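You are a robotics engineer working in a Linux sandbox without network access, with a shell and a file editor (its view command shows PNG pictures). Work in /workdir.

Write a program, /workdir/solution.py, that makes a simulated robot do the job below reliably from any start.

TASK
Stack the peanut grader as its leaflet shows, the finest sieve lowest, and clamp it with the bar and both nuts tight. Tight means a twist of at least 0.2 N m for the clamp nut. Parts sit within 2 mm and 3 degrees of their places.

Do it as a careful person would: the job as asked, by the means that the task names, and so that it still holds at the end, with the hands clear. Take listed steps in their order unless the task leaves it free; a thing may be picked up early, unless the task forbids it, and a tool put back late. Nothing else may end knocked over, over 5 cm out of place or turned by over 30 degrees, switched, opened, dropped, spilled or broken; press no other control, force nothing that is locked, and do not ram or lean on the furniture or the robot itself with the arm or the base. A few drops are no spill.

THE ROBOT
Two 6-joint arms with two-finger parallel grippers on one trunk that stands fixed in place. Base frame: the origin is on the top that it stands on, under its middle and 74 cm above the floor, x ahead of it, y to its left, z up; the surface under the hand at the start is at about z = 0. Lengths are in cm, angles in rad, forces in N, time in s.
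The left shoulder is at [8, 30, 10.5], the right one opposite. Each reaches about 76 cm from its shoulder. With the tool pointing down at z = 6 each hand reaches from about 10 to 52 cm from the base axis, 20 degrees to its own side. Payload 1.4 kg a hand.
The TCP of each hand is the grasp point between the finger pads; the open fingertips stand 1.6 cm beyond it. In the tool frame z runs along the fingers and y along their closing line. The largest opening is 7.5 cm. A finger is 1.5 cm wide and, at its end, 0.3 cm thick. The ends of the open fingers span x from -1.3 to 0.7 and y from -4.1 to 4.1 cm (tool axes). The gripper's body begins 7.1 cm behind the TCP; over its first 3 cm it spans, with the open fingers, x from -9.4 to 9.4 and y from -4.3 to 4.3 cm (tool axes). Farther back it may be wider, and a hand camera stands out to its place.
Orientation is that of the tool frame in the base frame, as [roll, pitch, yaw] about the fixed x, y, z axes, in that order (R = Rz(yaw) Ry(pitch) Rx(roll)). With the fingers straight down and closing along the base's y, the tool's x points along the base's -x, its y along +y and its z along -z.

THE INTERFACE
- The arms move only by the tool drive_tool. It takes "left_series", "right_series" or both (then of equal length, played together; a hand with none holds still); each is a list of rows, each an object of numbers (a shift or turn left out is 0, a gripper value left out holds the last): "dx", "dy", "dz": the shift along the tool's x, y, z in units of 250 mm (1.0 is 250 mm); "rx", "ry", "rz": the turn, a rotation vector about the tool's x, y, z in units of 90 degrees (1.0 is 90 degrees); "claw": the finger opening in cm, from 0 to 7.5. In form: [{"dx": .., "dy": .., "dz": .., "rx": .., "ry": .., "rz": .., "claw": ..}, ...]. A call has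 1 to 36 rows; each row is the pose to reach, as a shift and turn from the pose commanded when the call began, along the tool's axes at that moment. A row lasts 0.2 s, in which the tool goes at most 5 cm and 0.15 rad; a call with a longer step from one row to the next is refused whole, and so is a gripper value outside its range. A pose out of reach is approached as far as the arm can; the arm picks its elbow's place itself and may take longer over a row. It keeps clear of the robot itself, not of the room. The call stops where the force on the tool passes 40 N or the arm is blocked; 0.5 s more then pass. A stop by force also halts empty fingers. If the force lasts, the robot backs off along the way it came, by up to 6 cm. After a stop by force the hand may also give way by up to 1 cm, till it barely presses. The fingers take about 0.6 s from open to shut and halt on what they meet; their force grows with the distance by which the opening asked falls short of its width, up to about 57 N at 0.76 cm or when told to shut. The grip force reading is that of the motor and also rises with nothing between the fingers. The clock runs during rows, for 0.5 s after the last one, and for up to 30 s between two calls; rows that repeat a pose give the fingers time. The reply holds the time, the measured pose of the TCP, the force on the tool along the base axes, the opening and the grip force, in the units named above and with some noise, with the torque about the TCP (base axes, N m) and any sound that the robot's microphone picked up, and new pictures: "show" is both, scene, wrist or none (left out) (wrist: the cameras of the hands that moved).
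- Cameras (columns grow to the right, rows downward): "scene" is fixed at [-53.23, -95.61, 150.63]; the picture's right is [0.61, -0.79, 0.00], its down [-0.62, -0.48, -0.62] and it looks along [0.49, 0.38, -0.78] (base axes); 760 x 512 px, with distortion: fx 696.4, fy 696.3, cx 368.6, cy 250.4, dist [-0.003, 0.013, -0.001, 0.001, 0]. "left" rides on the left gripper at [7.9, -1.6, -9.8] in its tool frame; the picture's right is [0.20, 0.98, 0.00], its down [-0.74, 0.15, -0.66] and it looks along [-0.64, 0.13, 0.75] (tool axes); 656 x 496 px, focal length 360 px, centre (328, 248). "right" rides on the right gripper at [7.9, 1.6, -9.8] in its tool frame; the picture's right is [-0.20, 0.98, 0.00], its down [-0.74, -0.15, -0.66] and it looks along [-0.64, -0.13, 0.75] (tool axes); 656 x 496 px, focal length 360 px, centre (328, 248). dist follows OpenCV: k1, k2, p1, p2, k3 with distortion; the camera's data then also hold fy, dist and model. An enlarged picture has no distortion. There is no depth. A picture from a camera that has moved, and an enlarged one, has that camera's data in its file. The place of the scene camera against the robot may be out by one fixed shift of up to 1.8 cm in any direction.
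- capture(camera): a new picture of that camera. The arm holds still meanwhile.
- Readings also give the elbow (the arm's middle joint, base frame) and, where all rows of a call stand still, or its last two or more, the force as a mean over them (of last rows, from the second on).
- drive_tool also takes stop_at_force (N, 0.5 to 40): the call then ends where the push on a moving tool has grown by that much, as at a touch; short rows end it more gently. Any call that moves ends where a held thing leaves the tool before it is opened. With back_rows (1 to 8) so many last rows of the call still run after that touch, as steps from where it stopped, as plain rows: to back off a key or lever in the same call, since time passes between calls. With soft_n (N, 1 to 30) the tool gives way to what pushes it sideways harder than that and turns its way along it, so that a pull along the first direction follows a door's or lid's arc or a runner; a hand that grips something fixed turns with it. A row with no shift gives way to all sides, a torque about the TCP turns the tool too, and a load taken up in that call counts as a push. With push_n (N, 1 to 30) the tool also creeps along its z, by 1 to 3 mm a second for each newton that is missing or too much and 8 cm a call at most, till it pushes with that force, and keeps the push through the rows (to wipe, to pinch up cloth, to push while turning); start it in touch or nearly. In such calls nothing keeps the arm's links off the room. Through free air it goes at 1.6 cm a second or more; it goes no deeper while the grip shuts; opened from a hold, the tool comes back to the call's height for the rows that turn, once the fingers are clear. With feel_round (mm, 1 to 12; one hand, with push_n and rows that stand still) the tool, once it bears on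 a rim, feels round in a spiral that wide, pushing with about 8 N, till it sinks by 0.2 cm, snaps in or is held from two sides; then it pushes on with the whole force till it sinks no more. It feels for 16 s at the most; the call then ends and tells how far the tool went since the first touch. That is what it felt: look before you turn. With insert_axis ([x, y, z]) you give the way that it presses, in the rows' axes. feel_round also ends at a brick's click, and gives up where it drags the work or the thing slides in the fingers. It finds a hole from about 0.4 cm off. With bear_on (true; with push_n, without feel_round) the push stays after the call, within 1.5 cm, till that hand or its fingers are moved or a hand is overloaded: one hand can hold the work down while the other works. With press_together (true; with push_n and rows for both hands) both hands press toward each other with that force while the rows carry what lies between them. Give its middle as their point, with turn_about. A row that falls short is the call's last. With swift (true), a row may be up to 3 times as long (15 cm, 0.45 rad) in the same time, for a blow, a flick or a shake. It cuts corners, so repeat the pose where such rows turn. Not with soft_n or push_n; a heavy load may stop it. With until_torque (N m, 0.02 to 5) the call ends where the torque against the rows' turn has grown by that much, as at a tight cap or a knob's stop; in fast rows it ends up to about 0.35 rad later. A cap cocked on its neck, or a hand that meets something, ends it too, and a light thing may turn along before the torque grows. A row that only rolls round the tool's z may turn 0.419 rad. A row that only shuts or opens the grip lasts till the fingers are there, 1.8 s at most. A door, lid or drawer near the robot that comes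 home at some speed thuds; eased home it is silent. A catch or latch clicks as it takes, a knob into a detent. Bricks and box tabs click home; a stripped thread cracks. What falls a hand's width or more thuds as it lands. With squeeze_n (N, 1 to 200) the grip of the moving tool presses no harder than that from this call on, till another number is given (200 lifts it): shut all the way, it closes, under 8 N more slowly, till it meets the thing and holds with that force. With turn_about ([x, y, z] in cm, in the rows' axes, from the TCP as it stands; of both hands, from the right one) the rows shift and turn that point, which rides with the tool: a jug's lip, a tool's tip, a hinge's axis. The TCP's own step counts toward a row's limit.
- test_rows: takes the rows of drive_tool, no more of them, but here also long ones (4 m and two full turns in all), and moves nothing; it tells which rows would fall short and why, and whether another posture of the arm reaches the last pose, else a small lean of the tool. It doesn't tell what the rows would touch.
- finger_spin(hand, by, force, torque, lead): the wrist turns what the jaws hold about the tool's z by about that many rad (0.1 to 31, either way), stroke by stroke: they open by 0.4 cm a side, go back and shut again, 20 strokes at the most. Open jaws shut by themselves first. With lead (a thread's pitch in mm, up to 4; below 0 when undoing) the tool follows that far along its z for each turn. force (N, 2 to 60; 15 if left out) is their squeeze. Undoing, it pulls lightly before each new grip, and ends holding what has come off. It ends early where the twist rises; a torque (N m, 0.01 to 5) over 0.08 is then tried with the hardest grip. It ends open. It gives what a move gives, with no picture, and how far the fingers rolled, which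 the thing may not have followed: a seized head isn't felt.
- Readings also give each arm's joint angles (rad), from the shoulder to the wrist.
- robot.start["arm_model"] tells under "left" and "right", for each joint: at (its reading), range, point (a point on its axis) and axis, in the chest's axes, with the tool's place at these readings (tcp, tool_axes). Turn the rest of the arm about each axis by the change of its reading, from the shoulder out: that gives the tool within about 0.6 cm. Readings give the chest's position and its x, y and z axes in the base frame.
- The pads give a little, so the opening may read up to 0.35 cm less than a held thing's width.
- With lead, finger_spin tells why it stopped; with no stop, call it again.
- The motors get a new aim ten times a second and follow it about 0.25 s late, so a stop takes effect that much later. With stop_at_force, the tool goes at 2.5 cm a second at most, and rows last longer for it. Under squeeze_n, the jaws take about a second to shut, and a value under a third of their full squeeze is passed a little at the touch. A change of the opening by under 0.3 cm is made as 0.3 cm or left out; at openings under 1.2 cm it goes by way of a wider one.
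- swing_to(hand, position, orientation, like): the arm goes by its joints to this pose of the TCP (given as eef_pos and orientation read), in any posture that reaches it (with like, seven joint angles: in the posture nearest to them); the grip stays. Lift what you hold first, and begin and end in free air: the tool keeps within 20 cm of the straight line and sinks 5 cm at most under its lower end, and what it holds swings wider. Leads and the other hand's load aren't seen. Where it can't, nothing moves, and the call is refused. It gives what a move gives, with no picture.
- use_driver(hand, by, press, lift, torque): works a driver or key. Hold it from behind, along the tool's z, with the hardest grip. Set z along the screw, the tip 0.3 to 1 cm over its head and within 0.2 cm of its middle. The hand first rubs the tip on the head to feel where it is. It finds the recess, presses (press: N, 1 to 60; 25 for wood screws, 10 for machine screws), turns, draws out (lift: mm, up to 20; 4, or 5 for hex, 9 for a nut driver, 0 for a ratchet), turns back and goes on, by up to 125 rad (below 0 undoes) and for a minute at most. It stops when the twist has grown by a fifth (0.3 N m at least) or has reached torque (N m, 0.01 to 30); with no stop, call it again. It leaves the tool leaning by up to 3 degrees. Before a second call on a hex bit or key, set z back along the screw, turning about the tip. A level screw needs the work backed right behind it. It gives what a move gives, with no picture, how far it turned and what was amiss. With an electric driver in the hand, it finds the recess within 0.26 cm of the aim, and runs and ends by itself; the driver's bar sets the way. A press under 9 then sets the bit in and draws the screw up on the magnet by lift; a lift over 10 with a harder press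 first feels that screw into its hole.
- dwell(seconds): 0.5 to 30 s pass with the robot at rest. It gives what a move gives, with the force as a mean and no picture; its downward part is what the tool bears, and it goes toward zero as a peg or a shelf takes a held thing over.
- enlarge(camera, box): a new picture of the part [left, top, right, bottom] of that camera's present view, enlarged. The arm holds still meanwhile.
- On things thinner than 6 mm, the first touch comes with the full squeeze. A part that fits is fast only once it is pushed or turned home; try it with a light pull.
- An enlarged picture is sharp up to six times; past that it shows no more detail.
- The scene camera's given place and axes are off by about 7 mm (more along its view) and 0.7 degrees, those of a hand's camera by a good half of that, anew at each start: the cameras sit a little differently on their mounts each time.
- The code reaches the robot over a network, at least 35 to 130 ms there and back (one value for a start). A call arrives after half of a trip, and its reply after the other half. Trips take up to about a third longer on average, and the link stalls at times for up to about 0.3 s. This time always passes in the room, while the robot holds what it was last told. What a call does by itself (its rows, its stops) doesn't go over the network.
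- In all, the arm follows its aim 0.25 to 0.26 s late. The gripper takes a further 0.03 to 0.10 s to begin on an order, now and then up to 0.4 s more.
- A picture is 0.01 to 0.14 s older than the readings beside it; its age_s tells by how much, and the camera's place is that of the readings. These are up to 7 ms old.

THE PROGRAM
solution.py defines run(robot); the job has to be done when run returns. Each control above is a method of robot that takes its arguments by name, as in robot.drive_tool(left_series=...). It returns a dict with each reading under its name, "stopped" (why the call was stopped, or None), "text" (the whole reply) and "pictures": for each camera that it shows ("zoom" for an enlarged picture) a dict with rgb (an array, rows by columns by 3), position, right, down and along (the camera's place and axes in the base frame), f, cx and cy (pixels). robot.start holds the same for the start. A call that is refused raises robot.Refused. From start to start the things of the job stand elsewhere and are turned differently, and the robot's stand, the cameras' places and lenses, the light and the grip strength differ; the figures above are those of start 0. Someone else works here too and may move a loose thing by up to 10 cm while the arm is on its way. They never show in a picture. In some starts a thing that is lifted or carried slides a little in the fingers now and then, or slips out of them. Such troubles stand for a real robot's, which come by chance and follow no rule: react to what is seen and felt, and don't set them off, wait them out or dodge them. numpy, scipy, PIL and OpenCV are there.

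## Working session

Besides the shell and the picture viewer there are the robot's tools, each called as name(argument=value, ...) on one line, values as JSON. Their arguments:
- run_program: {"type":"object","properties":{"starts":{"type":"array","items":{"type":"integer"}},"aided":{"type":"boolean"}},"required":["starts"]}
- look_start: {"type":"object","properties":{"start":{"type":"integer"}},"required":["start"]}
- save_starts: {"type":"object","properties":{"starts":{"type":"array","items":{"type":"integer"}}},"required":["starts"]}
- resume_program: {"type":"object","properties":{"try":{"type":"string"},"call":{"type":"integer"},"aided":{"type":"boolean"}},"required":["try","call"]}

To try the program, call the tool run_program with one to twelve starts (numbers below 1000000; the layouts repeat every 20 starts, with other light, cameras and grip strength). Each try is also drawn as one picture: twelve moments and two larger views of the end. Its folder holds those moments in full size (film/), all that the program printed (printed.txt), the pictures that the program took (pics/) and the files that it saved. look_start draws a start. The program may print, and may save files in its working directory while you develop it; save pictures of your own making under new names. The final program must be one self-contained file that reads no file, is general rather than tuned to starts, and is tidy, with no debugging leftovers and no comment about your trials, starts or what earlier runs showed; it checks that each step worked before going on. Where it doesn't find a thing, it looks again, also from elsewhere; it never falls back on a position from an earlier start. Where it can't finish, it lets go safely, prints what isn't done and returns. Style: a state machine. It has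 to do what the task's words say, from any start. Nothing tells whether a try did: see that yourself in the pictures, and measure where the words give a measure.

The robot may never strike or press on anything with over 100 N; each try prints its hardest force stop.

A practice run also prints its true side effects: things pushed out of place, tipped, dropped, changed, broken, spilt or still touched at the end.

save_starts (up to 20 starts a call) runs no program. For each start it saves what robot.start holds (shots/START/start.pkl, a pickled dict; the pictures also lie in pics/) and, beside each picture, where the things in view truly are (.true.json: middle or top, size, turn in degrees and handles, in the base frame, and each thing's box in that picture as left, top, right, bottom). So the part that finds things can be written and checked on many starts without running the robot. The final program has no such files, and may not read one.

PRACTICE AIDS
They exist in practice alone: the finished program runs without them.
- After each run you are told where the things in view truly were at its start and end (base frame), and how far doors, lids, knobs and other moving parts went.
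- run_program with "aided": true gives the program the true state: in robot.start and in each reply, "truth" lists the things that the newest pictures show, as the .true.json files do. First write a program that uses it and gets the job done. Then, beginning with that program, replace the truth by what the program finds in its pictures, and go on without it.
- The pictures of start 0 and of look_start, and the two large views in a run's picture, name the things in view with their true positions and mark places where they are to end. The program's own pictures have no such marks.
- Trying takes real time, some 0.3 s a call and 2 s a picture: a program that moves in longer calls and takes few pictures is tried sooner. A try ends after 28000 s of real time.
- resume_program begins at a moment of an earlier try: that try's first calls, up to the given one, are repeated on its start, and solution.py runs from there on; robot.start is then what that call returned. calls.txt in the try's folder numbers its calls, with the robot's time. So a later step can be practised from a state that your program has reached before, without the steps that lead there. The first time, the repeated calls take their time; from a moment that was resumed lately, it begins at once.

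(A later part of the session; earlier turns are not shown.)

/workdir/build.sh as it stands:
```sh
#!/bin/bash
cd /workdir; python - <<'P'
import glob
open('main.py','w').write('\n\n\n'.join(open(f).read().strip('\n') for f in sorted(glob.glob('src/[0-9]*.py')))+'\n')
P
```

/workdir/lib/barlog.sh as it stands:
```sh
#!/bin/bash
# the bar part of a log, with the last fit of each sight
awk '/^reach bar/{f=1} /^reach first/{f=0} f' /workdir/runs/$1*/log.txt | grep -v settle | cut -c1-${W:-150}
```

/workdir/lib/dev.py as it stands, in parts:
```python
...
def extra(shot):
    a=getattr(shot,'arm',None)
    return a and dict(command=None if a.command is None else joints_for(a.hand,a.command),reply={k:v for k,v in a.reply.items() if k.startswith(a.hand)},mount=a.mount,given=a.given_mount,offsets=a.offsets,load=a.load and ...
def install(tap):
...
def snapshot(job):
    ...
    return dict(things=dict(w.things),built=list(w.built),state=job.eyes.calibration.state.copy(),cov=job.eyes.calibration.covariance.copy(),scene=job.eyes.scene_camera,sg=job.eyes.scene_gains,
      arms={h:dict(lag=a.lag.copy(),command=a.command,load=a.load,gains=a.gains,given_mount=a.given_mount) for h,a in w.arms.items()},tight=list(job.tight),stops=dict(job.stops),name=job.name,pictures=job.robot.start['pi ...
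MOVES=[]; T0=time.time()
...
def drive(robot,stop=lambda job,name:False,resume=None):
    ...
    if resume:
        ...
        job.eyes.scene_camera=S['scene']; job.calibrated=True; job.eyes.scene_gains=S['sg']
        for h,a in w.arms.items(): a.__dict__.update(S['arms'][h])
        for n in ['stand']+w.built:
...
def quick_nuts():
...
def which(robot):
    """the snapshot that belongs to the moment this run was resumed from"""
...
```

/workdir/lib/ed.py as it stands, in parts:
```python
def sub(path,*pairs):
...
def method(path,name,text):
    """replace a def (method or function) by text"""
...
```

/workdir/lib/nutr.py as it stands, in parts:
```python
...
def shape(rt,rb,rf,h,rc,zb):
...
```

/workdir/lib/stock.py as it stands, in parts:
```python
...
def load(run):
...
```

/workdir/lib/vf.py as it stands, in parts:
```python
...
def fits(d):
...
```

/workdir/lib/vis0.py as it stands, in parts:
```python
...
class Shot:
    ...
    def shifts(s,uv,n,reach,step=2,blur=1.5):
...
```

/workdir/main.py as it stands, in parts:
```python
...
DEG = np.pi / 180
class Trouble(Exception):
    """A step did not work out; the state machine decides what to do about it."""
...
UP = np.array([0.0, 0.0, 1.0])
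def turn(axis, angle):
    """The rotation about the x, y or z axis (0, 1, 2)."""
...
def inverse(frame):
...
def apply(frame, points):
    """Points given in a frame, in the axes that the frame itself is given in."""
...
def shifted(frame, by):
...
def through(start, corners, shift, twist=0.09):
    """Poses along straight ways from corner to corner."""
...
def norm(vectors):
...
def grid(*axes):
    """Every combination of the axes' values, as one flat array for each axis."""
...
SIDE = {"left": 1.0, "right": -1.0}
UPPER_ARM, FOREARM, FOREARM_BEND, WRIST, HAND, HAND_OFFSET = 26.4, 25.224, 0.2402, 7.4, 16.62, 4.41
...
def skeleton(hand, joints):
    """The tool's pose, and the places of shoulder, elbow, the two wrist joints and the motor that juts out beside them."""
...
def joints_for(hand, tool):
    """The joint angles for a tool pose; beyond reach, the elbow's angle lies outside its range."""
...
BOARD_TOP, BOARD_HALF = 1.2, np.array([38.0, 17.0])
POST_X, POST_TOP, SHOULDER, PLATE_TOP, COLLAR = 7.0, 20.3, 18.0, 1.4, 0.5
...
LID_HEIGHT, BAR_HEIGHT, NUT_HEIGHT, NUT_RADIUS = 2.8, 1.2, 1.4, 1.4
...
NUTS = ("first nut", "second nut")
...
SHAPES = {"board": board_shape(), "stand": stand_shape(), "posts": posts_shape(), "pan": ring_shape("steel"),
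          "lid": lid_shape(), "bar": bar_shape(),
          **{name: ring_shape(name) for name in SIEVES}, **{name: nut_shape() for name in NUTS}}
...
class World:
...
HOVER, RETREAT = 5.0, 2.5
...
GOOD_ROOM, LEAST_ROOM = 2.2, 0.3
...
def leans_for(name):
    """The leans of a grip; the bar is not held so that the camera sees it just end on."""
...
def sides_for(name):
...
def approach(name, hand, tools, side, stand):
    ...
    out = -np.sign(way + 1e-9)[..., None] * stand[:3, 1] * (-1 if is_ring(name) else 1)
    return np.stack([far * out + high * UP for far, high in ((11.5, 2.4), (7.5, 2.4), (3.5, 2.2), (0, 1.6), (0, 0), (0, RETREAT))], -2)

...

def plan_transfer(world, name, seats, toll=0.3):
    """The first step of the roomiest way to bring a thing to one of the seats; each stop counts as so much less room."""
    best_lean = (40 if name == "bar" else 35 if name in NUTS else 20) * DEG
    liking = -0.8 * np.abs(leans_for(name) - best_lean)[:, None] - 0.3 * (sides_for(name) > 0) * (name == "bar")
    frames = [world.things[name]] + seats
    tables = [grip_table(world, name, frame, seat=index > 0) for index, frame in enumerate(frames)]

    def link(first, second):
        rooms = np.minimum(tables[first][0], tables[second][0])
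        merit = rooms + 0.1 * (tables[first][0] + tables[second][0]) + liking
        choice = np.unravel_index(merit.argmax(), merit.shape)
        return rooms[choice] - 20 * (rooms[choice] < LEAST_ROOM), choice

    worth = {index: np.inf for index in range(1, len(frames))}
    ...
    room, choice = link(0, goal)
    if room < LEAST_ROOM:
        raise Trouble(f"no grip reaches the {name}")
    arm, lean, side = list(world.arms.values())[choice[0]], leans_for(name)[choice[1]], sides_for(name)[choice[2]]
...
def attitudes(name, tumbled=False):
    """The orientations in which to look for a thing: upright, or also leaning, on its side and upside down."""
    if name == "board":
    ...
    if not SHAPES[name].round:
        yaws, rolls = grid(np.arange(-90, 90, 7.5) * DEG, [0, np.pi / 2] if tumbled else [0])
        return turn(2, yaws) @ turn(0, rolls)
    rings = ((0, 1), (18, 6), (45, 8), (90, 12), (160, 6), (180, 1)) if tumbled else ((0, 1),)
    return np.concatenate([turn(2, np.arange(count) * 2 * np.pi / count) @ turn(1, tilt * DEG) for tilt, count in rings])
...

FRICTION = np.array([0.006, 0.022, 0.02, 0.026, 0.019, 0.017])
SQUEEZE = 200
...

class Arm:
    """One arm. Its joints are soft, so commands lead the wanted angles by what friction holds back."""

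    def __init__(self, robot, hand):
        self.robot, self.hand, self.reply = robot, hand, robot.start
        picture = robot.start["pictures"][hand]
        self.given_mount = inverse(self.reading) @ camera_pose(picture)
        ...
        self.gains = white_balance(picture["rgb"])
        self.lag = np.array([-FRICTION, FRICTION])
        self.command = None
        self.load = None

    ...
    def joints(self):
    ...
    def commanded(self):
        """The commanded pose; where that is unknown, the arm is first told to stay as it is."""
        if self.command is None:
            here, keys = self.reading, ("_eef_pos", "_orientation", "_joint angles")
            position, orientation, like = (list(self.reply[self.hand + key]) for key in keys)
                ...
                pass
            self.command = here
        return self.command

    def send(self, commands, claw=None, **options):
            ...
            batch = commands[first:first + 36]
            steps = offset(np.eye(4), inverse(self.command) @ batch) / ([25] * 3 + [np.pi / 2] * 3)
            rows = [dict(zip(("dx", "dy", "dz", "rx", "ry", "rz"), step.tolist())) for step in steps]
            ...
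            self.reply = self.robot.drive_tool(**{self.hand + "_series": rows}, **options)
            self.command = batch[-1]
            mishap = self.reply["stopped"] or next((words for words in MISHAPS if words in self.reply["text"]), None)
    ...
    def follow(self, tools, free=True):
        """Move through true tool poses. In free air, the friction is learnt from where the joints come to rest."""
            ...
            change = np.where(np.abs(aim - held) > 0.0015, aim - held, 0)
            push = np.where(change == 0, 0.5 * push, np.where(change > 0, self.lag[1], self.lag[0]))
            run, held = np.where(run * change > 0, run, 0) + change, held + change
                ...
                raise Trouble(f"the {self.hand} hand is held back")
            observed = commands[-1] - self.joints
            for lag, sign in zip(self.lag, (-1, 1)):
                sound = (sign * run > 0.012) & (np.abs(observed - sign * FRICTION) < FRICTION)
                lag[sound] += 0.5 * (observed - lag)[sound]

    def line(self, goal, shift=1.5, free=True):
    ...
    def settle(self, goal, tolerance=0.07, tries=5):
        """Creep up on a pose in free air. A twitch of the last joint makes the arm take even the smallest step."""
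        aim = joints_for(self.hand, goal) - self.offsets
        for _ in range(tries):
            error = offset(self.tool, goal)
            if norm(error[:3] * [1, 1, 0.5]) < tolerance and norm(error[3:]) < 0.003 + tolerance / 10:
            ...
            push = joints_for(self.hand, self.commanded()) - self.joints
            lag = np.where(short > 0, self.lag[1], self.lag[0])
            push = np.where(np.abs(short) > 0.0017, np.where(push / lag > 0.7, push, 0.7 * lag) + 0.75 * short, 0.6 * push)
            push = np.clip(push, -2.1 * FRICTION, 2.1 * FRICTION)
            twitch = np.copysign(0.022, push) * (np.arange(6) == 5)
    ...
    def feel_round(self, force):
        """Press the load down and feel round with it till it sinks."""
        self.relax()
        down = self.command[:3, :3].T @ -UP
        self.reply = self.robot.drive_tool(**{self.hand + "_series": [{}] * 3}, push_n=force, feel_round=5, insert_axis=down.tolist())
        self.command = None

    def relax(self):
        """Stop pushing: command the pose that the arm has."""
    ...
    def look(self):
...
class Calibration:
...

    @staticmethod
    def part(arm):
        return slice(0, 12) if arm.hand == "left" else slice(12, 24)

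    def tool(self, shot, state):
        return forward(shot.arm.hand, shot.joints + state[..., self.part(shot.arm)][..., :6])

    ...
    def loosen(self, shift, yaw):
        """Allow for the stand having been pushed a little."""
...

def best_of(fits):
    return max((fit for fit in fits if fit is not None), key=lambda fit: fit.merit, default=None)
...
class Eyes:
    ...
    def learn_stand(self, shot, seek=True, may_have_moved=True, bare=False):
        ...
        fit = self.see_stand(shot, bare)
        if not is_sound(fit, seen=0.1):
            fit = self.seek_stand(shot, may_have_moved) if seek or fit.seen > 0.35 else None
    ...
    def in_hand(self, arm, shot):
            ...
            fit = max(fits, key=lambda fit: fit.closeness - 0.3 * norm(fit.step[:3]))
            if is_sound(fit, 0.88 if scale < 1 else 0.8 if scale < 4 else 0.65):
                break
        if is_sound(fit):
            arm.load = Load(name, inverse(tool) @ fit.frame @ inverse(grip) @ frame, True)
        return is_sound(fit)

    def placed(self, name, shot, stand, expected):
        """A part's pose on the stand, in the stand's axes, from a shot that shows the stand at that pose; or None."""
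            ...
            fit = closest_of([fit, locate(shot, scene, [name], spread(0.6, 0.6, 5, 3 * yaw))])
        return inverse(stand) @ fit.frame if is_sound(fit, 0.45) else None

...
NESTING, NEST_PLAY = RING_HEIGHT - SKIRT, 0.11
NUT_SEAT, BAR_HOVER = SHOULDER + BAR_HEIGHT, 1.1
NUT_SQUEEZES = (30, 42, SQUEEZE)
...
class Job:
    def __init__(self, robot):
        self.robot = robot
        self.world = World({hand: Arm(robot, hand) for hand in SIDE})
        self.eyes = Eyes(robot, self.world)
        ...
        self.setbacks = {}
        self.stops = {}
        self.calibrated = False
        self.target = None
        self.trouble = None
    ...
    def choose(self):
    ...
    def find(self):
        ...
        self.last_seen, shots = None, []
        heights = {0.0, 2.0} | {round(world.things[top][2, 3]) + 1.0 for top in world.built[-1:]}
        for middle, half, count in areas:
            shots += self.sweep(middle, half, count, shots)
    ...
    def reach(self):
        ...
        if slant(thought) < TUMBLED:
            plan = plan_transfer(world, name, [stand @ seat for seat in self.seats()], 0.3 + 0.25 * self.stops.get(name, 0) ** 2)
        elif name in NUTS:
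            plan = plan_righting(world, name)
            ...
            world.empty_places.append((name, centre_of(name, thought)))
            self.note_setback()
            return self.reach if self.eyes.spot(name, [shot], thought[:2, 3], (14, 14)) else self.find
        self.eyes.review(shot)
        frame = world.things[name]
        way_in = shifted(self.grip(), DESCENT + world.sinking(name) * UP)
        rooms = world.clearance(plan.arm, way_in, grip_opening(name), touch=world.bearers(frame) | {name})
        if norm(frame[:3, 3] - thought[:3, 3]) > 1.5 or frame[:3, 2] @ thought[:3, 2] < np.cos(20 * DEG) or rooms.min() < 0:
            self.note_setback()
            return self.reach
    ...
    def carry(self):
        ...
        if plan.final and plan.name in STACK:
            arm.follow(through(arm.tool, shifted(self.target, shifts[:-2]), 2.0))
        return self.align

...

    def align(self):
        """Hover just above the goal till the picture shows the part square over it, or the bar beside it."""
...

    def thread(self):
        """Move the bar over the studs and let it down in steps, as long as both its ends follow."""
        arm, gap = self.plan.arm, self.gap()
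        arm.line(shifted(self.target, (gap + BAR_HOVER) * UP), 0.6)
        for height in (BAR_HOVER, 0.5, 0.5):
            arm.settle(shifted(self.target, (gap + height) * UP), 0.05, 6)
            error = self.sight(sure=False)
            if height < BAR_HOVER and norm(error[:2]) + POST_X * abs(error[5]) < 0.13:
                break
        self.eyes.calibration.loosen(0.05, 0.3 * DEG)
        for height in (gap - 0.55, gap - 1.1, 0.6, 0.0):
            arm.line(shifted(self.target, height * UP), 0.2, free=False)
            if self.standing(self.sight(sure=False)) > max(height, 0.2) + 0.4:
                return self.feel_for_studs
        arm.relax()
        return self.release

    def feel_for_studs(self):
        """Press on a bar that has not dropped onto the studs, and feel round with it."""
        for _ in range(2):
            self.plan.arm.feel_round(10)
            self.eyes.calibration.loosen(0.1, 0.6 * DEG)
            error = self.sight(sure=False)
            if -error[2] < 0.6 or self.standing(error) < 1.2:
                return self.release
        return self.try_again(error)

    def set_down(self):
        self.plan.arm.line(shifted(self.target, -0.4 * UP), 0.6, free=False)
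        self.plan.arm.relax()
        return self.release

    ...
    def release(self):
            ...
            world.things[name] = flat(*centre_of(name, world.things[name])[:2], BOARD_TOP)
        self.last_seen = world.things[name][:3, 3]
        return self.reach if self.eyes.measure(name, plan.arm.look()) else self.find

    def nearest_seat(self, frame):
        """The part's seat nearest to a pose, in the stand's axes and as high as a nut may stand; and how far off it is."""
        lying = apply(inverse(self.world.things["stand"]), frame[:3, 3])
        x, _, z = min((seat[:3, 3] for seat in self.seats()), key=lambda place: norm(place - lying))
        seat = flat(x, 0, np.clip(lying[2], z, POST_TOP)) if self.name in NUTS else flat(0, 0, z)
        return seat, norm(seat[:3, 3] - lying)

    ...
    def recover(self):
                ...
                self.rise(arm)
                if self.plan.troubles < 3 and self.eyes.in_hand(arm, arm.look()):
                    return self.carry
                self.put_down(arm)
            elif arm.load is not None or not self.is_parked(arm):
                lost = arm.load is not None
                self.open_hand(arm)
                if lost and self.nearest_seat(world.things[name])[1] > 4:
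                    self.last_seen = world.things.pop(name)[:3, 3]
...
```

View /workdir/view/a.png

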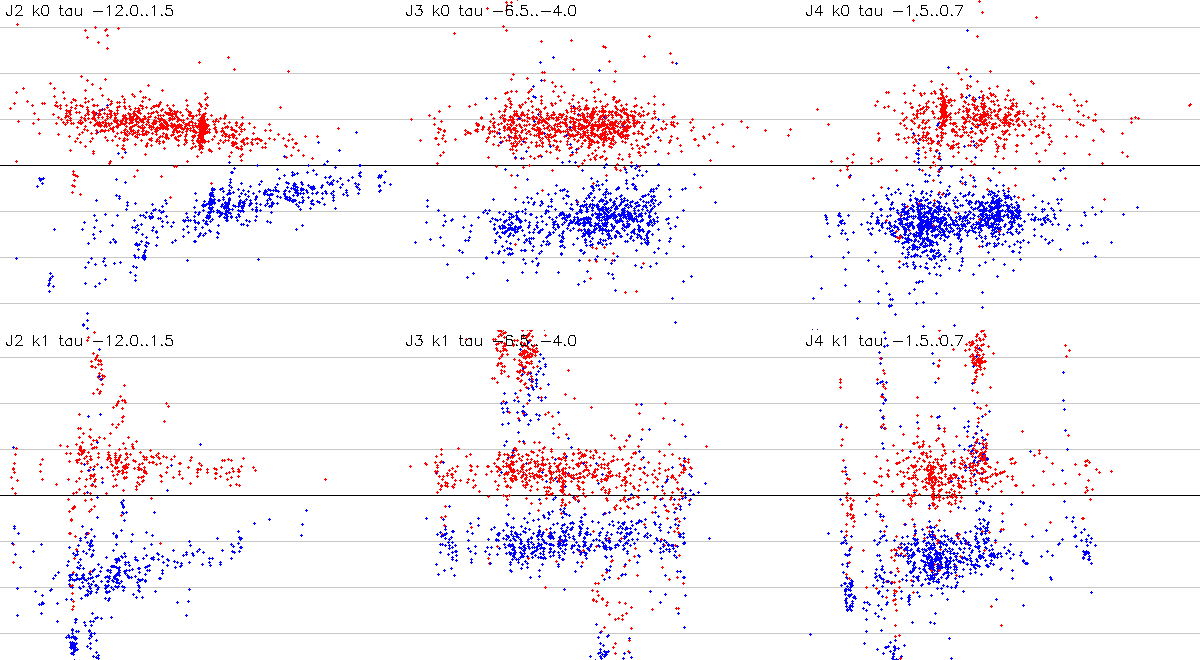

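```bash
cd /workdir; python - <<'E'
import numpy as np
from scipy.optimize import least_squares as ls
np.set_printoptions(precision=1,suppress=True,linewidth=200)
R=np.load('/tmp/fr.npy')
for j in range(6):
  for k in (0,1):
    r=R[(R[:,1]==j)&(R[:,2]==k)]
    if len(r)<50: continue
    s,t,y=r[:,3],r[:,4],1000*r[:,5]
    X=np.column_stack([s,s*np.abs(t),t,np.ones(len(s))]) if j in(1,2,3,4) else np.column_stack([s,np.ones(len(s))])
    f=ls(lambda c:X@c-y,np.zeros(X.shape[1]),loss='cauchy',f_scale=6); e=y-X@f.x
    mad=lambda e:1.48*np.median(np.abs(e-np.median(e)))
    e2=e.copy(); G=[]
    for g in set(r[:,0]):
        for sg in (-1,1):
            m=(r[:,0]==g)&(s==sg)
            if m.sum()>5: G.append(np.median(e[m])); e2[m]-=G[-1]
    extra=''
    if k==0:
        X2=np.column_stack([X,np.clip(r[:,6],-.2,.2)]); f2=ls(lambda c:X2@c-y,np.zeros(X2.shape[1]),loss='cauchy',f_scale=6); extra=f'speed {f2.x} mad {mad(y-X2@f2.x):.1f}'
    print(f'J{j+1} k{k} n {len(r)} [s,s|t|,t,1]',f.x,f'mad {mad(e):.1f} by-arm sd {np.std(G):.1f} within {mad(e2):.1f} tau {np.percentile(t,[5,50,95])}',extra)
# cogging? residual against the joint's own angle within one arm
for j in (1,2,3):
    r=R[(R[:,1]==j)&(R[:,2]==0)]; s,t,y=r[:,3],r[:,4],1000*r[:,5]; X=np.column_stack([s,s*np.abs(t),t,np.ones(len(s))]); e=y-X@ls(lambda c:X@c-y,np.zeros(4),loss='cauchy',f_scale=6).x
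    e=np.clip(e,-15,15); out=[]
    for lo,hi in ((0,.005),(.005,.02),(.02,.05),(.05,.1),(.1,.2),(.2,.5)):
        c=[]
        for g in set(r[:,0]):
            m=r[:,0]==g; q=r[m,7+j]; d=np.abs(q[:,None]-q); ok=(d>=lo)&(d<hi)&(s[m][:,None]==s[m])&~np.eye(m.sum(),dtype=bool)
            c+=list((e[m][:,None]*e[m])[ok])
        out.append(np.mean(c))
    print(j+1,'var',e.var().round(1),np.array(out))
E
```

```text
J1 k0 n 1967 [s,s|t|,t,1] [6.3 0. ] mad 3.6 by-arm sd 1.8 within 3.1 tau [0. 0. 0.] speed [6.1 0.  2.1] mad 3.7
J1 k1 n 488 [s,s|t|,t,1] [ 3.8 -0.2] mad 3.2 by-arm sd 1.4 within 2.9 tau [0. 0. 0.] 
J2 k0 n 1548 [s,s|t|,t,1] [6.9 2.2 0.7 0.6] mad 5.1 by-arm sd 4.8 within 4.6 tau [-9.6 -5.4 -1.3] speed [ 7.3  2.2  0.7  0.5 -3.5] mad 5.1
J2 k1 n 786 [s,s|t|,t,1] [ 9.2  1.8  1.2 -0.9] mad 8.2 by-arm sd 9.2 within 7.0 tau [-10.3  -8.5  -4.4] 
J3 k0 n 1902 [s,s|t|,t,1] [ 3.3  3.2  3.  12.4] mad 6.8 by-arm sd 5.4 within 6.3 tau [-6.  -5.3 -4.9] speed [ 3.7  3.2  2.9 12.1 -3. ] mad 6.8
J3 k1 n 1702 [s,s|t|,t,1] [ 1.3  2.5 -0.8 -9.5] mad 10.3 by-arm sd 14.0 within 7.4 tau [-6.2 -5.5 -4.8] 
J4 k0 n 1918 [s,s|t|,t,1] [20.2  2.5  2.6 -0.6] mad 7.5 by-arm sd 4.6 within 6.4 tau [-1.  -0.7 -0.2] speed [19.3  2.   2.5 -0.9 12.5] mad 7.3
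J4 k1 n 1650 [s,s|t|,t,1] [16.7  2.8 12.8 -1. ] mad 12.7 by-arm sd 9.8 within 9.1 tau [-1.2 -0.8 -0.2] 
J5 k0 n 1518 [s,s|t|,t,1] [17.  -1.6  8.9 -0. ] mad 4.3 by-arm sd 11.3 within 3.7 tau [-0.3 -0.   0.2] speed [15.8 -4.   7.3 -0.1 15.5] mad 4.3
J5 k1 n 742 [s,s|t|,t,1] [12.5 14.2 39.7 -2.1] mad 6.6 by-arm sd 20.6 within 4.6 tau [-0.3 -0.1  0.3] 
J6 k0 n 1875 [s,s|t|,t,1] [15.3  0. ] mad 4.9 by-arm sd 2.8 within 4.3 tau [-0.  0.  0.] speed [11.6 -0.1 25.8] mad 4.8
2 var 37.1 [32.7 25.9 18.1 10.   6.6  4. ]
3 var 54.4 [19.  15.3 13.1 12.5 13.   6.7]
4 var 60.6 [23.  22.8 14.1 13.8 15.2 10.5]
```

```bash
cd /workdir; cp -r src src_bak_037; cat lib/ed.py | head -30; cat lib/feas3.py; cat > /tmp/e1.py <<'E'
from ed import *
sub('60_arm','''class Arm:
    """One arm. Its joints are soft, so commands lead the wanted angles by what friction holds back."""

    def __init__(self, robot, hand):
        self.robot, self.hand, self.reply = robot, hand, robot.start
''','''def usual_lags(hand, joints):
    """How far the joints trail their commands, going down and up; the shoulder does so the more, the more it bears."""
    shoulder, elbow, _, wrist, _ = skeleton(hand, joints)[1]
    torque = 0.105 * UPPER_ARM * np.sin(joints[1]) + 0.205 * norm((wrist - shoulder)[:2])
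    lags = np.array([-FRICTION, FRICTION]) - [0, 0, 0.003, 0.003, 0, 0]
    lags[:, 1] = -0.007 - 0.003 * abs(torque), 0.007 + 0.0015 * abs(torque)
    return lags


class Arm:
    """One arm. Its joints are soft, so commands lead the wanted angles by what friction holds back.

    Both arms share the record of their commanded poses, as a stop of either resets both.
    """

    def __init__(self, robot, hand, commands):
        self.robot, self.hand, self.reply, self.commands = robot, hand, robot.start, commands
''','''        self.lag = np.array([-FRICTION, FRICTION])
        self.command = None
''','''        self.extra_lags = np.zeros((2, 6))
''','''        if self.command is None:
''','''        if self.hand not in self.commands:
''','''            self.command = here
        return self.command
''','''            self.commands[self.hand] = here
        return self.commands[self.hand]

    def lags(self, joints):
        return usual_lags(self.hand, joints) + self.extra_lags
''','inverse(self.command) @ batch','inverse(self.commanded()) @ batch','self.command = batch[-1]','self.commands[self.hand] = batch[-1]',
'''                self.command = None
                raise''','''                self.commands.clear()
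                raise''',
'''np.where(change > 0, self.lag[1], self.lag[0]))''','''np.choose(change > 0, self.lags(aim)))''',
'''            observed = commands[-1] - self.joints
            for lag, sign in zip(self.lag, (-1, 1)):
                sound = (sign * run > 0.012) & (np.abs(observed - sign * FRICTION) < FRICTION)
                lag[sound] += 0.5 * (observed - lag)[sound]
''','''            observed = commands[-1] - self.joints - usual_lags(self.hand, self.joints)
            sound = (np.array([-run, run]) > 0.012) & (np.abs(observed) < FRICTION)
            self.extra_lags += 0.45 * sound * (observed - self.extra_lags)
''','''        aim = joints_for(self.hand, goal) - self.offsets
        for _ in range(tries):''','''        aim = joints_for(self.hand, goal) - self.offsets
        limits = usual_lags(self.hand, aim) + np.outer([-1.15, 1.15], FRICTION)
        for _ in range(tries):''',
'np.where(short > 0, self.lag[1], self.lag[0])','np.choose(short > 0, self.lags(aim))',
'np.clip(push, -2.1 * FRICTION, 2.1 * FRICTION)','np.clip(push, *limits)',
'down = self.command[:3, :3].T','down = self.commanded()[:3, :3].T',
'''insert_axis=down.tolist())
        self.command = None''','''insert_axis=down.tolist())
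        self.commands.clear()''',
'FRICTION = np.array([0.006, 0.022, 0.02, 0.026, 0.019, 0.017])','FRICTION = np.array([0.006, 0.022, 0.02, 0.023, 0.018, 0.016])',
'shoulder, elbow, _, wrist, _ =','shoulder, _, _, wrist, _ =')
sub('80_job','''        self.world = World({hand: Arm(robot, hand) for hand in SIDE})''','''        commands = {}
        self.world = World({hand: Arm(robot, hand, commands) for hand in SIDE})''')
sub('70_eyes','''def best_of(fits):''','''def is_there(fit, seen=0.2):
    """Whether a thing is where it was expected; if its edges fit well, colours that it mirrors do not count against it."""
    return is_sound(fit, seen=seen) or fit.matched > 0.72 and fit.seen > seen and fit.sharpness > 0.4 * fit.seen


def best_of(fits):''','if not is_sound(fit, seen=0.1):','if not is_there(fit, 0.1):',
'''            if is_sound(fit, 0.88 if scale < 1 else 0.8 if scale < 4 else 0.65):
                break
        if is_sound(fit):''','''            if is_there(fit) and fit.matched > (0.88 if scale < 1 else 0.8 if scale < 4 else 0.65):
                break
        if is_there(fit):''','''True)
        return is_sound(fit)
''','''True)
        return is_there(fit)
''','return inverse(stand) @ fit.frame if is_sound(fit, 0.45) else None','return inverse(stand) @ fit.frame if is_there(fit) else None')
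sub('../lib/dev','command=None if a.command is None else joints_for(a.hand,a.command)','command=None if a.hand not in a.commands else joints_for(a.hand,a.commands[a.hand])',
'dict(lag=a.lag.copy(),command=a.command,','dict(extra_lags=a.extra_lags.copy(),command=a.commands.get(h),',
"for h,a in w.arms.items(): a.__dict__.update(S['arms'][h])","for h,a in w.arms.items(): a.__dict__.update(S['arms'][h])")
E
PYTHONPATH=lib python /tmp/e1.py; python - <<'E'
import sys,glob,pickle; sys.path.insert(0,'/workdir/lib')
from vf import *
import collections
C=collections.Counter()
for d in glob.glob('/workdir/runs/03[37]*'):
    for i,f in enumerate(fits(d)):
        fit=f[7]; n=f[3][0]
        if not is_sound(fit,seen=0.1) and fit.matched>0.72 and fit.seen>0.1 and (f[5] is not None or n in('stand','posts')):
            C[d[-11:],n,fit.sharpness>0.4*fit.seen]+=1
print(C)
E
```

```text
def sub(path,*pairs):
    p='/workdir/src/'+path+'.py'; s=open(p).read()
    for a,b in zip(pairs[::2],pairs[1::2]):
        assert s.count(a)==1,(path,s.count(a),a[:70]); s=s.replace(a,b)
    open(p,'w').write(s)
def method(path,name,text):
    """replace a def (method or function) by text"""
    import re
    p='/workdir/src/'+path+'.py'; s=open(p).read()
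    m=re.search(r'^( *)def '+name+r'\(',s,re.M); assert m,name
    ind=len(m.group(1)); lines=s[m.start():].split('\n'); n=1
    while n<len(lines) and (not lines[n].strip() or len(lines[n])-len(lines[n].lstrip())>ind): n+=1
    while not lines[n-1].strip(): n-=1
    open(p,'w').write(s[:m.start()]+text.strip('\n')+'\n'+'\n'.join(lines[n:]))
from feas import *
import main as m, multiprocessing as mp
def one(a):
    k,shift=a
    w=World(); w.things={n:shifted(T,np.array(shift)) for n,T in layout(k).items()}; w.arms={h:A(h) for h in SIDE}; S=w.things['stand']; out=[]; t0=time.time()
    for h,o in w.arms.items(): o.tool=from_params(np.array([22,47*SIDE[h],20,0,.3,0]))
    studs=[7,-7]
    for i,n in enumerate(STACK+('bar',)+NUTS):
        if n not in w.things or slant(w.things[n])>.6: w.things[n]=free_spots(w,n,1)[0]
        z=1.4+2.75*i if n in STACK else 18 if n=='bar' else 19.2
        seats=[S@flat(px,0,z) for px in (studs if n in NUTS else (0,))]; s=n[:1]
        for hop in range(4):
            try: t=plan_transfer(w,n,seats)
            except Trouble as e: s+=' FAIL'; w.things[n]=seats[0]; break
            T=t.goal@t.hold; room=w.clearance(t.arm,shifted(T,np.outer([0,2.5],UP)),release_opening(n),touch=w.bearers(t.goal)|{n}).min()
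            s+=f' {t.arm.hand[0]}{t.lean/DEG:.0f}'+({0:'',1:'+',-1:'-'}[int(t.side*SIDE[t.arm.hand])])+f':{room:.1f}'+('' if t.final else '>top' if t.goal[2,3]>5 else '>brd'); w.things[n]=t.goal
            if t.final:
                w.built.append(n)
                if n in NUTS:
                    studs=[studs[j] for j in range(len(studs)) if seats[j] is not t.goal]
                    try: st=best_stroke(w,w.arms.values(),LEANS[3:],t.goal); s+=f' ({st.arm.hand[0]}{st.lean/DEG:.0f} {(st.first-st.last)/DEG:.0f})'
                    except Trouble: s+=' NOSTROKE'
                break
        out.append(s)
    return f'{k} '+'|'.join(out)
if __name__=='__main__':
    if len(sys.argv)>3: m.LIKE[:2]=eval(sys.argv[3])
    with mp.Pool(2) as p: print('\n'.join(p.map(one,[(k,eval(sys.argv[2]) if len(sys.argv)>2 else (0,0,0)) for k in (eval(sys.argv[1]) if len(sys.argv)>1 else range(20))])))
Counter({('/033_start7', 'bar', np.True_): 44, ('/033_start0', 'bar', np.True_): 31, ('/033_start2', 'bar', np.True_): 26, ('037_start11', 'stand', np.True_): 20, ('/037_start8', 'bar', np.True_): 18, ('/033_start3', 'bar', np.True_): 8, ('/033_start2', 'bar', np.False_): 2, ('/037_start2', 'bar', np.False_): 1, ('/037_start0', 'bar', np.True_): 1, ('/033_start7', 'stand', np.False_): 1})
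```

```bash
cd /workdir; W=150 lib/barlog.sh 037_start2 | grep -v "^        fit" | grep -v "sight\|relax" | head -70; echo; W=150 lib/barlog.sh 037_start0 | grep -v "^        fit" | grep -v "sight\|relax" | tail -32
```

```text
reach bar [271] t=541 cpu=73 real=693
    plan bar left lean 40 side -1.0 pick -65 place [ 2.84 40.  ] final False goal [28.47  6.56  1.2 ] slant 0
grasp bar [274] t=550 cpu=73 real=699
    shut [278] 2.31
carry bar [280] t=558 cpu=74 real=709
set_down bar [281] t=564 cpu=74 real=715
release bar [283] t=567 cpu=74 real=721
reach bar [286] t=570 cpu=74 real=725
    plan bar right lean 45 side 1.0 pick 3 place [-27.7  45. ] final False goal [ 38.02 -13.51  19.15] slant 0
grasp bar [290] t=584 cpu=74 real=734
    shut [294] 2.31
carry bar [296] t=592 cpu=75 real=743
align bar [298] t=599 cpu=75 real=751
lower bar [306] t=609 cpu=76 real=762
release bar [309] t=613 cpu=76 real=772
reach bar [312] t=616 cpu=76 real=776
    plan bar left lean 65 side -1.0 pick -29 place [-88.06  65.  ] final True goal [ 38.13 -13.49  19.2 ] slant 0
grasp bar [315] t=628 cpu=77 real=784
    shut [319] 2.31
carry bar [321] t=636 cpu=77 real=795
align bar [323] t=641 cpu=78 real=803
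thread bar [345] t=668 cpu=79 real=836
feel_for_studs bar [369] t=698 cpu=80 real=927
      [371 drive_tool] stopped in row 3 (left hand): it sank and bears again, or is held from two sides; the commanded pose is now the measured one th
    felt [371] t=705
release bar [373] t=706 cpu=80 real=967
inspect bar [375] t=710 cpu=80 real=971
    placed [377] bar [ 0.3   2.11 16.29] tilt 1.3 TRUE [ 0.7   2.3  16.05] tilt 0
    placed [380] bar None TRUE [ 0.7   2.3  16.05] tilt 0
reach bar [380] t=723 cpu=81 real=980
    plan bar left lean 65 side 1.0 pick -88 place [-88.16  65.  ] final True goal [ 38.06 -13.39  19.2 ] slant 0
grasp bar [383] t=736 cpu=82 real=988
    shut [389] 2.34
carry bar [391] t=746 cpu=82 real=1004
  TROUBLE the bar is not in the hand
recover bar [393] t=749 cpu=82 real=1008
inspect bar [400] t=762 cpu=83 real=1027
    placed [402] bar None TRUE [ 0.   -0.1  17.95] tilt 0
    placed [405] bar None TRUE [ 0.   -0.1  17.95] tilt 0
find bar [405] t=776 cpu=84 real=1036
reach bar [412] t=798 cpu=88 real=1053
  TROUBLE the bar has fallen over
recover bar [413] t=809 cpu=88 real=1058
find bar [413] t=809 cpu=88 real=1058
reach bar [419] t=821 cpu=93 real=1070
  TROUBLE the bar has fallen over
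recover bar [420] t=830 cpu=93 real=1074
find bar [420] t=830 cpu=93 real=1074
reach bar [426] t=845 cpu=98 real=1088
  TROUBLE the bar has fallen over
recover bar [427] t=855 cpu=98 real=1093
find bar [427] t=855 cpu=98 real=1093
reach bar [434] t=872 cpu=103 real=1109
  TROUBLE the bar has fallen over
recover bar [435] t=881 cpu=103 real=1113
find bar [435] t=881 cpu=103 real=1113
reach bar [463] t=953 cpu=130 real=1181
  TROUBLE the bar has fallen over
recover bar [464] t=977 cpu=130 real=1192

    placed [746] bar None TRUE [-3.28 10.69 -0.05] tilt 0
find bar [746] t=1409 cpu=108 real=2143
reach bar [753] t=1429 cpu=110 real=2158
    plan bar right lean 40 side 1.0 pick 88 place [-41.92  40.  ] final False goal [ 36.95 -25.6   19.15] slant 0
grasp bar [756] t=1444 cpu=111 real=2167
    shut [761] 2.31
carry bar [763] t=1454 cpu=111 real=2180
align bar [766] t=1464 cpu=112 real=2193
lower bar [773] t=1473 cpu=113 real=2205
release bar [776] t=1477 cpu=113 real=2215
reach bar [779] t=1480 cpu=113 real=2219
    plan bar left lean 75 side -1.0 pick -42 place [-91.75  75.  ] final True goal [ 36.95 -25.61  19.2 ] slant 0
grasp bar [782] t=1493 cpu=114 real=2227
  TROUBLE the bar has moved
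recover bar [786] t=1497 cpu=114 real=2231
inspect bar [787] t=1500 cpu=114 real=2232
    placed [789] bar None TRUE [ 0.01 -0.2  17.95] tilt 0
    placed [792] bar [-0.31  0.29 18.16] tilt 10.2 TRUE [ 0.01 -0.2  17.95] tilt 0
reach bar [792] t=1514 cpu=115 real=2242
    plan bar left lean 70 side -1.0 pick -91 place [-91.43  70.  ] final True goal [ 36.97 -25.43  19.2 ] slant 0
reach bar [795] t=1526 cpu=115 real=2251
    plan bar left lean 70 side -1.0 pick -90 place [-91.43  70.  ] final True goal [ 36.97 -25.43  19.2 ] slant 0
reach bar [798] t=1541 cpu=116 real=2261
    plan bar left lean 75 side -1.0 pick -90 place [-91.43  75.  ] final True goal [ 36.97 -25.43  19.2 ] slant 0
find bar [801] t=1556 cpu=117 real=2271
reach bar [808] t=1582 cpu=122 real=2292
  TROUBLE the bar has fallen over
recover bar [809] t=1594 cpu=122 real=2299
find bar [809] t=1594 cpu=122 real=2299
reach bar [816] t=1616 cpu=128 real=2318
  TROUBLE no grip reaches the bar
recover bar [817] t=1627 cpu=128 real=2324
```

```bash
cd /workdir; awk '/def verify/{f=1} /def spot/{f=0} f' src/70_eyes.py
```

```text
    def verify(self, name, frame, shots, doubt):
        """Fit a guess in the shots that show it best; the scores are those of all these shots together."""
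        shape, scene = SHAPES[name], self.world.things
        clear = {shot: clarity(shot, apply(frame, shape.balls[:, :3])).mean() for shot in shots}
        views = sorted((shot for shot in shots if clear[shot] > 0.05), key=lambda shot: -clear[shot])[:VIEWS]
        fits = []
        for shot in views[:1] + views:
            pivot = pose(frame[:3, :3], centre_of(name, frame))
            fit = locate(shot, scene | {name: frame}, [name], doubt, pivot, rough=True)
            fit.frame = fit.frame @ inverse(pivot) @ frame
            if not fits or is_sound(fit) and fit.merit > best_of(fits).merit:
                frame = fit.frame
            fits.append(fit)
            doubt = np.minimum(doubt, spread(0.2 + 0.04 * shape.radius, 0.3, 4, 4))
        if not fits:
            return Fit(np.zeros(6), doubt, frame=frame)
        best, shares = best_of(fits[1:]), np.array([fit.seen for fit in fits[1:]]) + 1e-6
        matched = np.average([fit.matched for fit in fits[1:]], weights=shares)
        evidence = sum(fit.evidence for fit in fits[1:]) / shares.sum() * shares.max()
        return replace(best, evidence=evidence, matched=matched, seen=shares.max())

    def search(self, name, shots, middle, half, heights=None):
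        """The best fit of a loose part that lies flat, or in any way at one of some heights; or None."""
        shape = SHAPES[name]
        if heights is None:
            guesses = [(frame, spread(0.2 + 0.1 * shape.radius, 0.2, 1 + 3 * (slant(frame) > 0), 0.01 if shape.round else 4))
                       for guess in scan(shots, name, middle, half, 0.0, 6, world=self.world) for frame in self.resting(name, guess)]
        else:
            guesses = [(frame, spread(0.2 * shape.radius, 0.2 * shape.radius, 10, 10))
                       for z in heights for frame in scan(shots, name, middle, half, z, 10, True, self.world)]
        fits = [self.verify(name, frame, shots, doubt) for frame, doubt in guesses]
        self.debug = fits
        fits = [fit for fit in fits if is_sound(fit, 0.5, 0.3) and fit.evidence > 1.05 * fit.seen and self.world.is_open(name, fit.frame)]
        return max(fits, key=lambda fit: fit.merit / (fit.seen + 0.3), default=None)
```

```bash
cd /workdir; cat > /tmp/e2.py <<'E'
from ed import *
sub('50_vision','''    """The orientations in which to look for a thing: upright, or also leaning, on its side and upside down."""''',
'''    """The orientations in which to look for a thing: upright, or if it is round also leaning, on its side and upside down."""''',
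'''        yaws, rolls = grid(np.arange(-90, 90, 7.5) * DEG, [0, np.pi / 2] if tumbled else [0])
        return turn(2, yaws) @ turn(0, rolls)
''','''        return turn(2, np.arange(-90, 90, 7.5) * DEG)
''')
sub('40_plans','((11.5, 2.4), (7.5, 2.4), (3.5, 2.2), (0, 1.6), (0, 0), (0, RETREAT))','((11.5, 3.2), (7.5, 3.0), (3.5, 2.4), (0, 1.8), (0, 0), (0, RETREAT))',
'''def plan_transfer(world, name, seats, toll=0.3):
    """The first step of the roomiest way to bring a thing to one of the seats; each stop counts as so much less room."""
''','''def plan_transfer(world, name, seats, toll=0.3, failures=()):
    """The first step of the roomiest way to bring a thing to one of the seats.

    Each stop counts as toll less room; grips like those of transfers that failed count as less roomy, too.
    """
''','''    frames = [world.things[name]] + seats
''','''    hands, leans, sides = np.meshgrid(list(world.arms), leans_for(name), sides_for(name), indexing="ij")
    grudge = sum(((hands == old.arm.hand) * (0.15 + 0.35 * (np.abs(leans - old.lean) < 7 * DEG) * (sides == old.side))
                  for old in failures if old.name == name), np.zeros(leans.shape))
    frames = [world.things[name]] + seats
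''','''        merit = rooms + 0.1 * (tables[first][0] + tables[second][0]) + liking
        choice = np.unravel_index(merit.argmax(), merit.shape)
        return rooms[choice] - 20 * (rooms[choice] < LEAST_ROOM), choice
''','''        rooms = np.where(rooms < LEAST_ROOM, rooms - 1000, rooms - grudge)
        merit = rooms + 0.1 * (tables[first][0] + tables[second][0]) + liking
        choice = np.unravel_index(merit.argmax(), merit.shape)
        return rooms[choice], choice
''','''    if room < LEAST_ROOM:
        raise Trouble(f"no grip reaches the {name}")''','''    if room < -500:
        raise Trouble(f"no grip reaches the {name}")''')
sub('80_job','SHOULDER + BAR_HEIGHT, 1.1','SHOULDER + BAR_HEIGHT, 1.6',
'''        self.stops = {}
''','''        self.stops = {}
        self.failures = []
''','''        heights = {0.0, 2.0} | {round(world.things[top][2, 3]) + 1.0 for top in world.built[-1:]}
''','''        heights = [0.0, 2.0] + [world.things[top][2, 3] - BOARD_TOP + above for top in world.built[-1:] if top not in NUTS
                                for above in (1.0, SHAPES[top].height) if above > 1 or top == "lid"]
''','''            plan = plan_transfer(world, name, [stand @ seat for seat in self.seats()], 0.3 + 0.25 * self.stops.get(name, 0) ** 2)
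''','''            toll = 0.3 + 0.25 * self.stops.get(name, 0) ** 2
            plan = plan_transfer(world, name, [stand @ seat for seat in self.seats()], toll, self.failures)
''','''            arm.follow(through(arm.tool, shifted(self.target, shifts[:-2]), 2.0))
''','''            arm.line(shifted(self.target, shifts[1]))
            self.sight(sure=False)
            arm.follow(through(arm.tool, shifted(self.target, shifts[2:-2]), 1.5))
''','''    def align(self):''','''    @staticmethod
    def astray(error):
        """How far at most the bar's holes are from the studs, given the step that would take it to its goal."""
        return norm([norm(error[:2]), POST_X * error[5]]) + 0.4 * min(norm(error[:2]), POST_X * abs(error[5]))

    def align(self):''','''        self.note_setback()
        rise = self.gap() + 0.9 + error[2] + SHAPES[self.name].radius * norm(error[3:5])
        self.plan.arm.line(shifted(self.plan.arm.tool, max(rise, 0.9) * UP), 0.5)
        return self.align
''','''        self.note_setback()
        rise = self.gap() + 1.2 + error[2] + SHAPES[self.name].radius * norm(error[3:5])
        self.plan.arm.line(shifted(self.plan.arm.tool, max(rise, 1.2) * UP), 0.5)
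        self.plan.troubles += 1
        if self.plan.troubles > 4:
            raise Trouble(f"the {self.name} does not go in")
        return self.align
''','''        """The part's seat nearest to a pose, in the stand's axes and as high as a nut may stand; and how far off it is."""
        lying = apply(inverse(self.world.things["stand"]), frame[:3, 3])
''','''        """The part's seat nearest to a pose, in the stand's axes and as high as a nut may stand; and how far off it is."""
        within = inverse(self.world.things["stand"]) @ frame
        lying, across = within[:3, 3], 2 * POST_X * abs(within[1, 0]) * (self.name == "bar")
''','return seat, norm(seat[:3, 3] - lying)','return seat, norm(seat[:3, 3] - lying) + across',
'''                if self.plan.troubles < 3 and self.eyes.in_hand(arm, arm.look()):
                    return self.carry
''','''                if self.plan.troubles < 3 and self.eyes.in_hand(arm, arm.look()):
                    return self.carry
                self.failures += [self.plan] * 2
''','''                lost = arm.load is not None
''','''                lost = arm.load is not None
                self.failures += [self.plan] if self.plan is not None and not lost else []
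''','''        self.last_seen = world.things[name][:3, 3]
        return self.find

    def rise''','''        self.last_seen = world.things[name][:3, 3]
        return self.reach if self.troubles % 2 else self.find

    def rise''')
method('80_job','thread','''
    def thread(self):
        """Move the bar over the studs and let it down in steps, as long as both its ends follow."""
        arm, gap = self.plan.arm, self.gap()
        arm.line(shifted(self.target, (gap + BAR_HOVER) * UP), 0.6)
        for height in (1.1, 0.5, 0.5, 0.5):
            arm.settle(shifted(self.target, (gap + height) * UP), 0.05, 6)
            error = self.sight(sure=False)
            if height < 1 and self.astray(error) < 0.12:
                break
        self.eyes.calibration.loosen(0.05, 0.3 * DEG)
        for height in (gap - 0.55, gap - 1.1, 0.6, 0.0):
            if self.astray(error) > 0.7:
                return self.try_again(error)
            arm.line(shifted(self.target, height * UP), 0.2, free=False)
            error = self.sight(sure=False)
            if self.standing(error) > max(height, 0.2) + 0.4:
                return self.feel_for_studs
        arm.relax()
        return self.release
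''')
method('80_job','feel_for_studs','''
    def feel_for_studs(self):
        """Press on a bar that has not dropped onto the studs, and feel round with it."""
        error = self.sight(sure=False)
        for _ in range(2):
            if self.astray(error) > 0.7 or norm(error[3:5]) > 9 * DEG:
                break
            self.plan.arm.feel_round(10)
            self.eyes.calibration.loosen(0.1, 0.6 * DEG)
            error = self.sight(sure=False)
            if self.astray(error) < 0.6 and (-error[2] < 0.6 or self.standing(error) < 1.2):
                return self.release
        return self.try_again(error)
''')
E
PYTHONPATH=lib python /tmp/e2.py; ./build.sh; export OMP_NUM_THREADS=1 OPENBLAS_NUM_THREADS=1; cd lib; time python feas3.py "range(20)"
```

```text
0 p r15-:1.8|b r25-:3.6>brd r10-:1.8|g r35-:2.0|y r35-:2.4|r r30-:3.4|l r25:3.3|b r45:3.0>top l70-:1.2|f r35:4.0 (r35 90)|s r35:4.0 (r35 95)
1 p l40+:2.4|b l40+:2.4|g r40+:2.6|y r40+:3.0|r l30+:3.4|l r20:3.3|b r35:4.0|f r35:4.0 (r35 95)|s r35:3.6>top r55:3.2 (r35 75)
2 p r20-:1.5|b l40-:2.5|g r10-:2.0|y r35-:2.6|r r25-:3.2|l r20:3.2|b l40:2.7>brd r45-:3.7>top l65-:1.5|f l35:2.6>brd r35:4.0 (r35 100)|s r35:4.0 (r35 85)
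3 p r45+:0.2|b r45+:2.7|g r40+:2.7|y r40+:3.0|r r25+:3.2|l r20:3.1|b r35-:4.0>top l65-:1.5|f r35:3.9 (r35 90)|s r35:4.0 (r35 90)
4 p r40-:2.3|b l40-:2.5|g r40-:2.6|y l20-:2.6|r l25-:3.2|l r30:3.1|b r30:2.6>brd r45+:2.9|f l35:4.0 (l40 100)|s r35:4.0 (r40 100)
5 p l40-:2.5|b l40-:2.5|g r40-:2.6|y l35-:2.5|r l25-:3.2|l r40:2.8|b l40:3.3>top l65-:1.5|f l45:4.0 (l45 110)|s r40:2.3 (r50 110)
6 p r40-:2.4|b l40-:2.5|g r40-:2.6|y r40-:3.0|r l35-:3.3|l r45:3.3|b l40-:3.5>top r65+:1.5|f l40:2.3 (l50 110)|s r45:4.0 (r45 105)
7 p l40-:2.4|b l40-:2.5|g r40-:2.6|y r35-:2.6|r l30-:3.3|l r40:2.9|b r45+:4.0>top r65+:1.5|f l40:4.0 (l45 110)|s r40:3.6 (r45 110)
8 p r40-:2.4|b l40-:2.5|g r40-:2.6|y l40-:3.0|r l25-:3.2|l l35:3.3|b l45:4.0>top r65+:1.5|f l40:4.0 (l45 110)|s r45:3.2 (r55 95)
9 p r40+:1.5|b l40+:2.5|g r40+:2.6|y r40+:2.9|r l35+:3.2|l r35:3.1|b l40:2.7>brd r40+:3.3|f r35:4.0 (r45 110)|s r40:3.0>top l70:1.1 (r50 35)
10 p l40-:2.4|b l40-:2.4|g r40-:2.6|y l35-:2.6|r l30-:3.1|l r40:3.0|b l40-:3.3>top l65-:1.5|f l40:3.6 (l45 110)|s r40:2.5 (r55 105)
11 p r40-:1.7|b l40-:2.4|g r40-:2.7|y l20-:2.4|r l25-:3.2|l r25:2.9|b l45-:2.9|f l35:4.0 (l35 90)|s r40:4.0 (r40 105)
12 p r40+:2.5|b l40+:2.4|g r40+:2.7|y r40+:3.1|r l20+:3.0|l r50:3.2|b l35:2.8|f l35:4.0 (l35 90)|s r35:2.6>brd l40:3.3>top l65:1.6 (l45 35)
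13 p r40+:2.5|b l40+:2.5|g r40+:2.6|y l35+:2.6|r l25+:3.2|l r35:3.0|b r10:2.4>brd l40-:3.3|f l35:4.0 (l40 105)|s l40:3.0>top r60:3.8 (r45 50)
14 p l40-:2.5|b l40-:2.5|g r40-:2.7|y r40-:3.0|r l25-:3.2|l r30:3.1|b r35+:2.6>brd r45+:2.9|f l35:3.4 (l45 105)|s r35:4.0 (r35 90)
15 p l45-:2.4|b l45+:2.2|g r40+:2.6|y r40+:3.0|r r30+:3.3|l r20:2.9|b l40-:2.7>brd l45-:2.9|f l35:2.6>brd r35:3.8 (r35 90)|s r35:4.0 (r35 90)
16 p r40-:2.2|b l40-:2.4|g r40-:2.6|y l20-:2.5|r l25-:3.2|l r25:2.6|b l45-:2.9|f l40:4.0 (l40 100)|s r30:3.9 (r35 90)
17 p r40+:1.5|b l40+:2.5|g r40+:2.6|y r35+:2.6|r l25+:3.2|l r30:3.2|b l40+:2.7>brd r40:4.0|f l35:3.2 (r40 105)|s r40:3.0>top l50:3.0 (l45 75)
18 p r20-:1.5|b l40-:2.5|g r35-:1.9|y r35-:2.6|r r25-:3.1|l r25:3.4|b r45-:3.9>top l65-:1.5|f r35:4.0 (r35 90)|s r40:4.0 (r35 95)
19 p r40-:2.5|b l40-:2.5|g r40-:2.6|y l20-:2.6|r l25-:3.2|l r30:3.3|b l45-:2.9|f l35:4.0 (l40 105)|s r35:4.0 (r35 90)
real	0m29.039s
user	0m50.264s
sys	0m4.947s
```

```bash
cd /workdir; cat > solution.py <<'E'
import sys; sys.path.insert(0,'/workdir/lib')
from dev import *
def run(robot):
    quick_nuts(); drive(robot,lambda job,name: job.troubles>5 or time.time()-T0>2600 or sum(job.setbacks.values())>12,which(robot))
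E
python - <<'E'
import sys; sys.path.insert(0,'/workdir')
from main import *
np.set_printoptions(precision=3,suppress=True)
for q in ([0.8,0.9,0.7,0.2,1.5,0],[0.7,0.06,1.75,0.21,1.46,-0.07],[0.7,-.3,2.3,0.4,1.46,-0.07]): print(usual_lags('left',np.array(q)))
print(np.choose(np.array([1,0,1,0,0,0])>0,usual_lags('left',np.array(q))))
E
```

```text
[[-0.006 -0.046 -0.023 -0.026 -0.018 -0.016]
 [ 0.006  0.026  0.017  0.02   0.018  0.016]]
[[-0.006 -0.028 -0.023 -0.026 -0.018 -0.016]
 [ 0.006  0.018  0.017  0.02   0.018  0.016]]
[[-0.006 -0.018 -0.023 -0.026 -0.018 -0.016]
 [ 0.006  0.013  0.017  0.02   0.018  0.016]]
[ 0.006 -0.018  0.017 -0.026 -0.018 -0.016]
```

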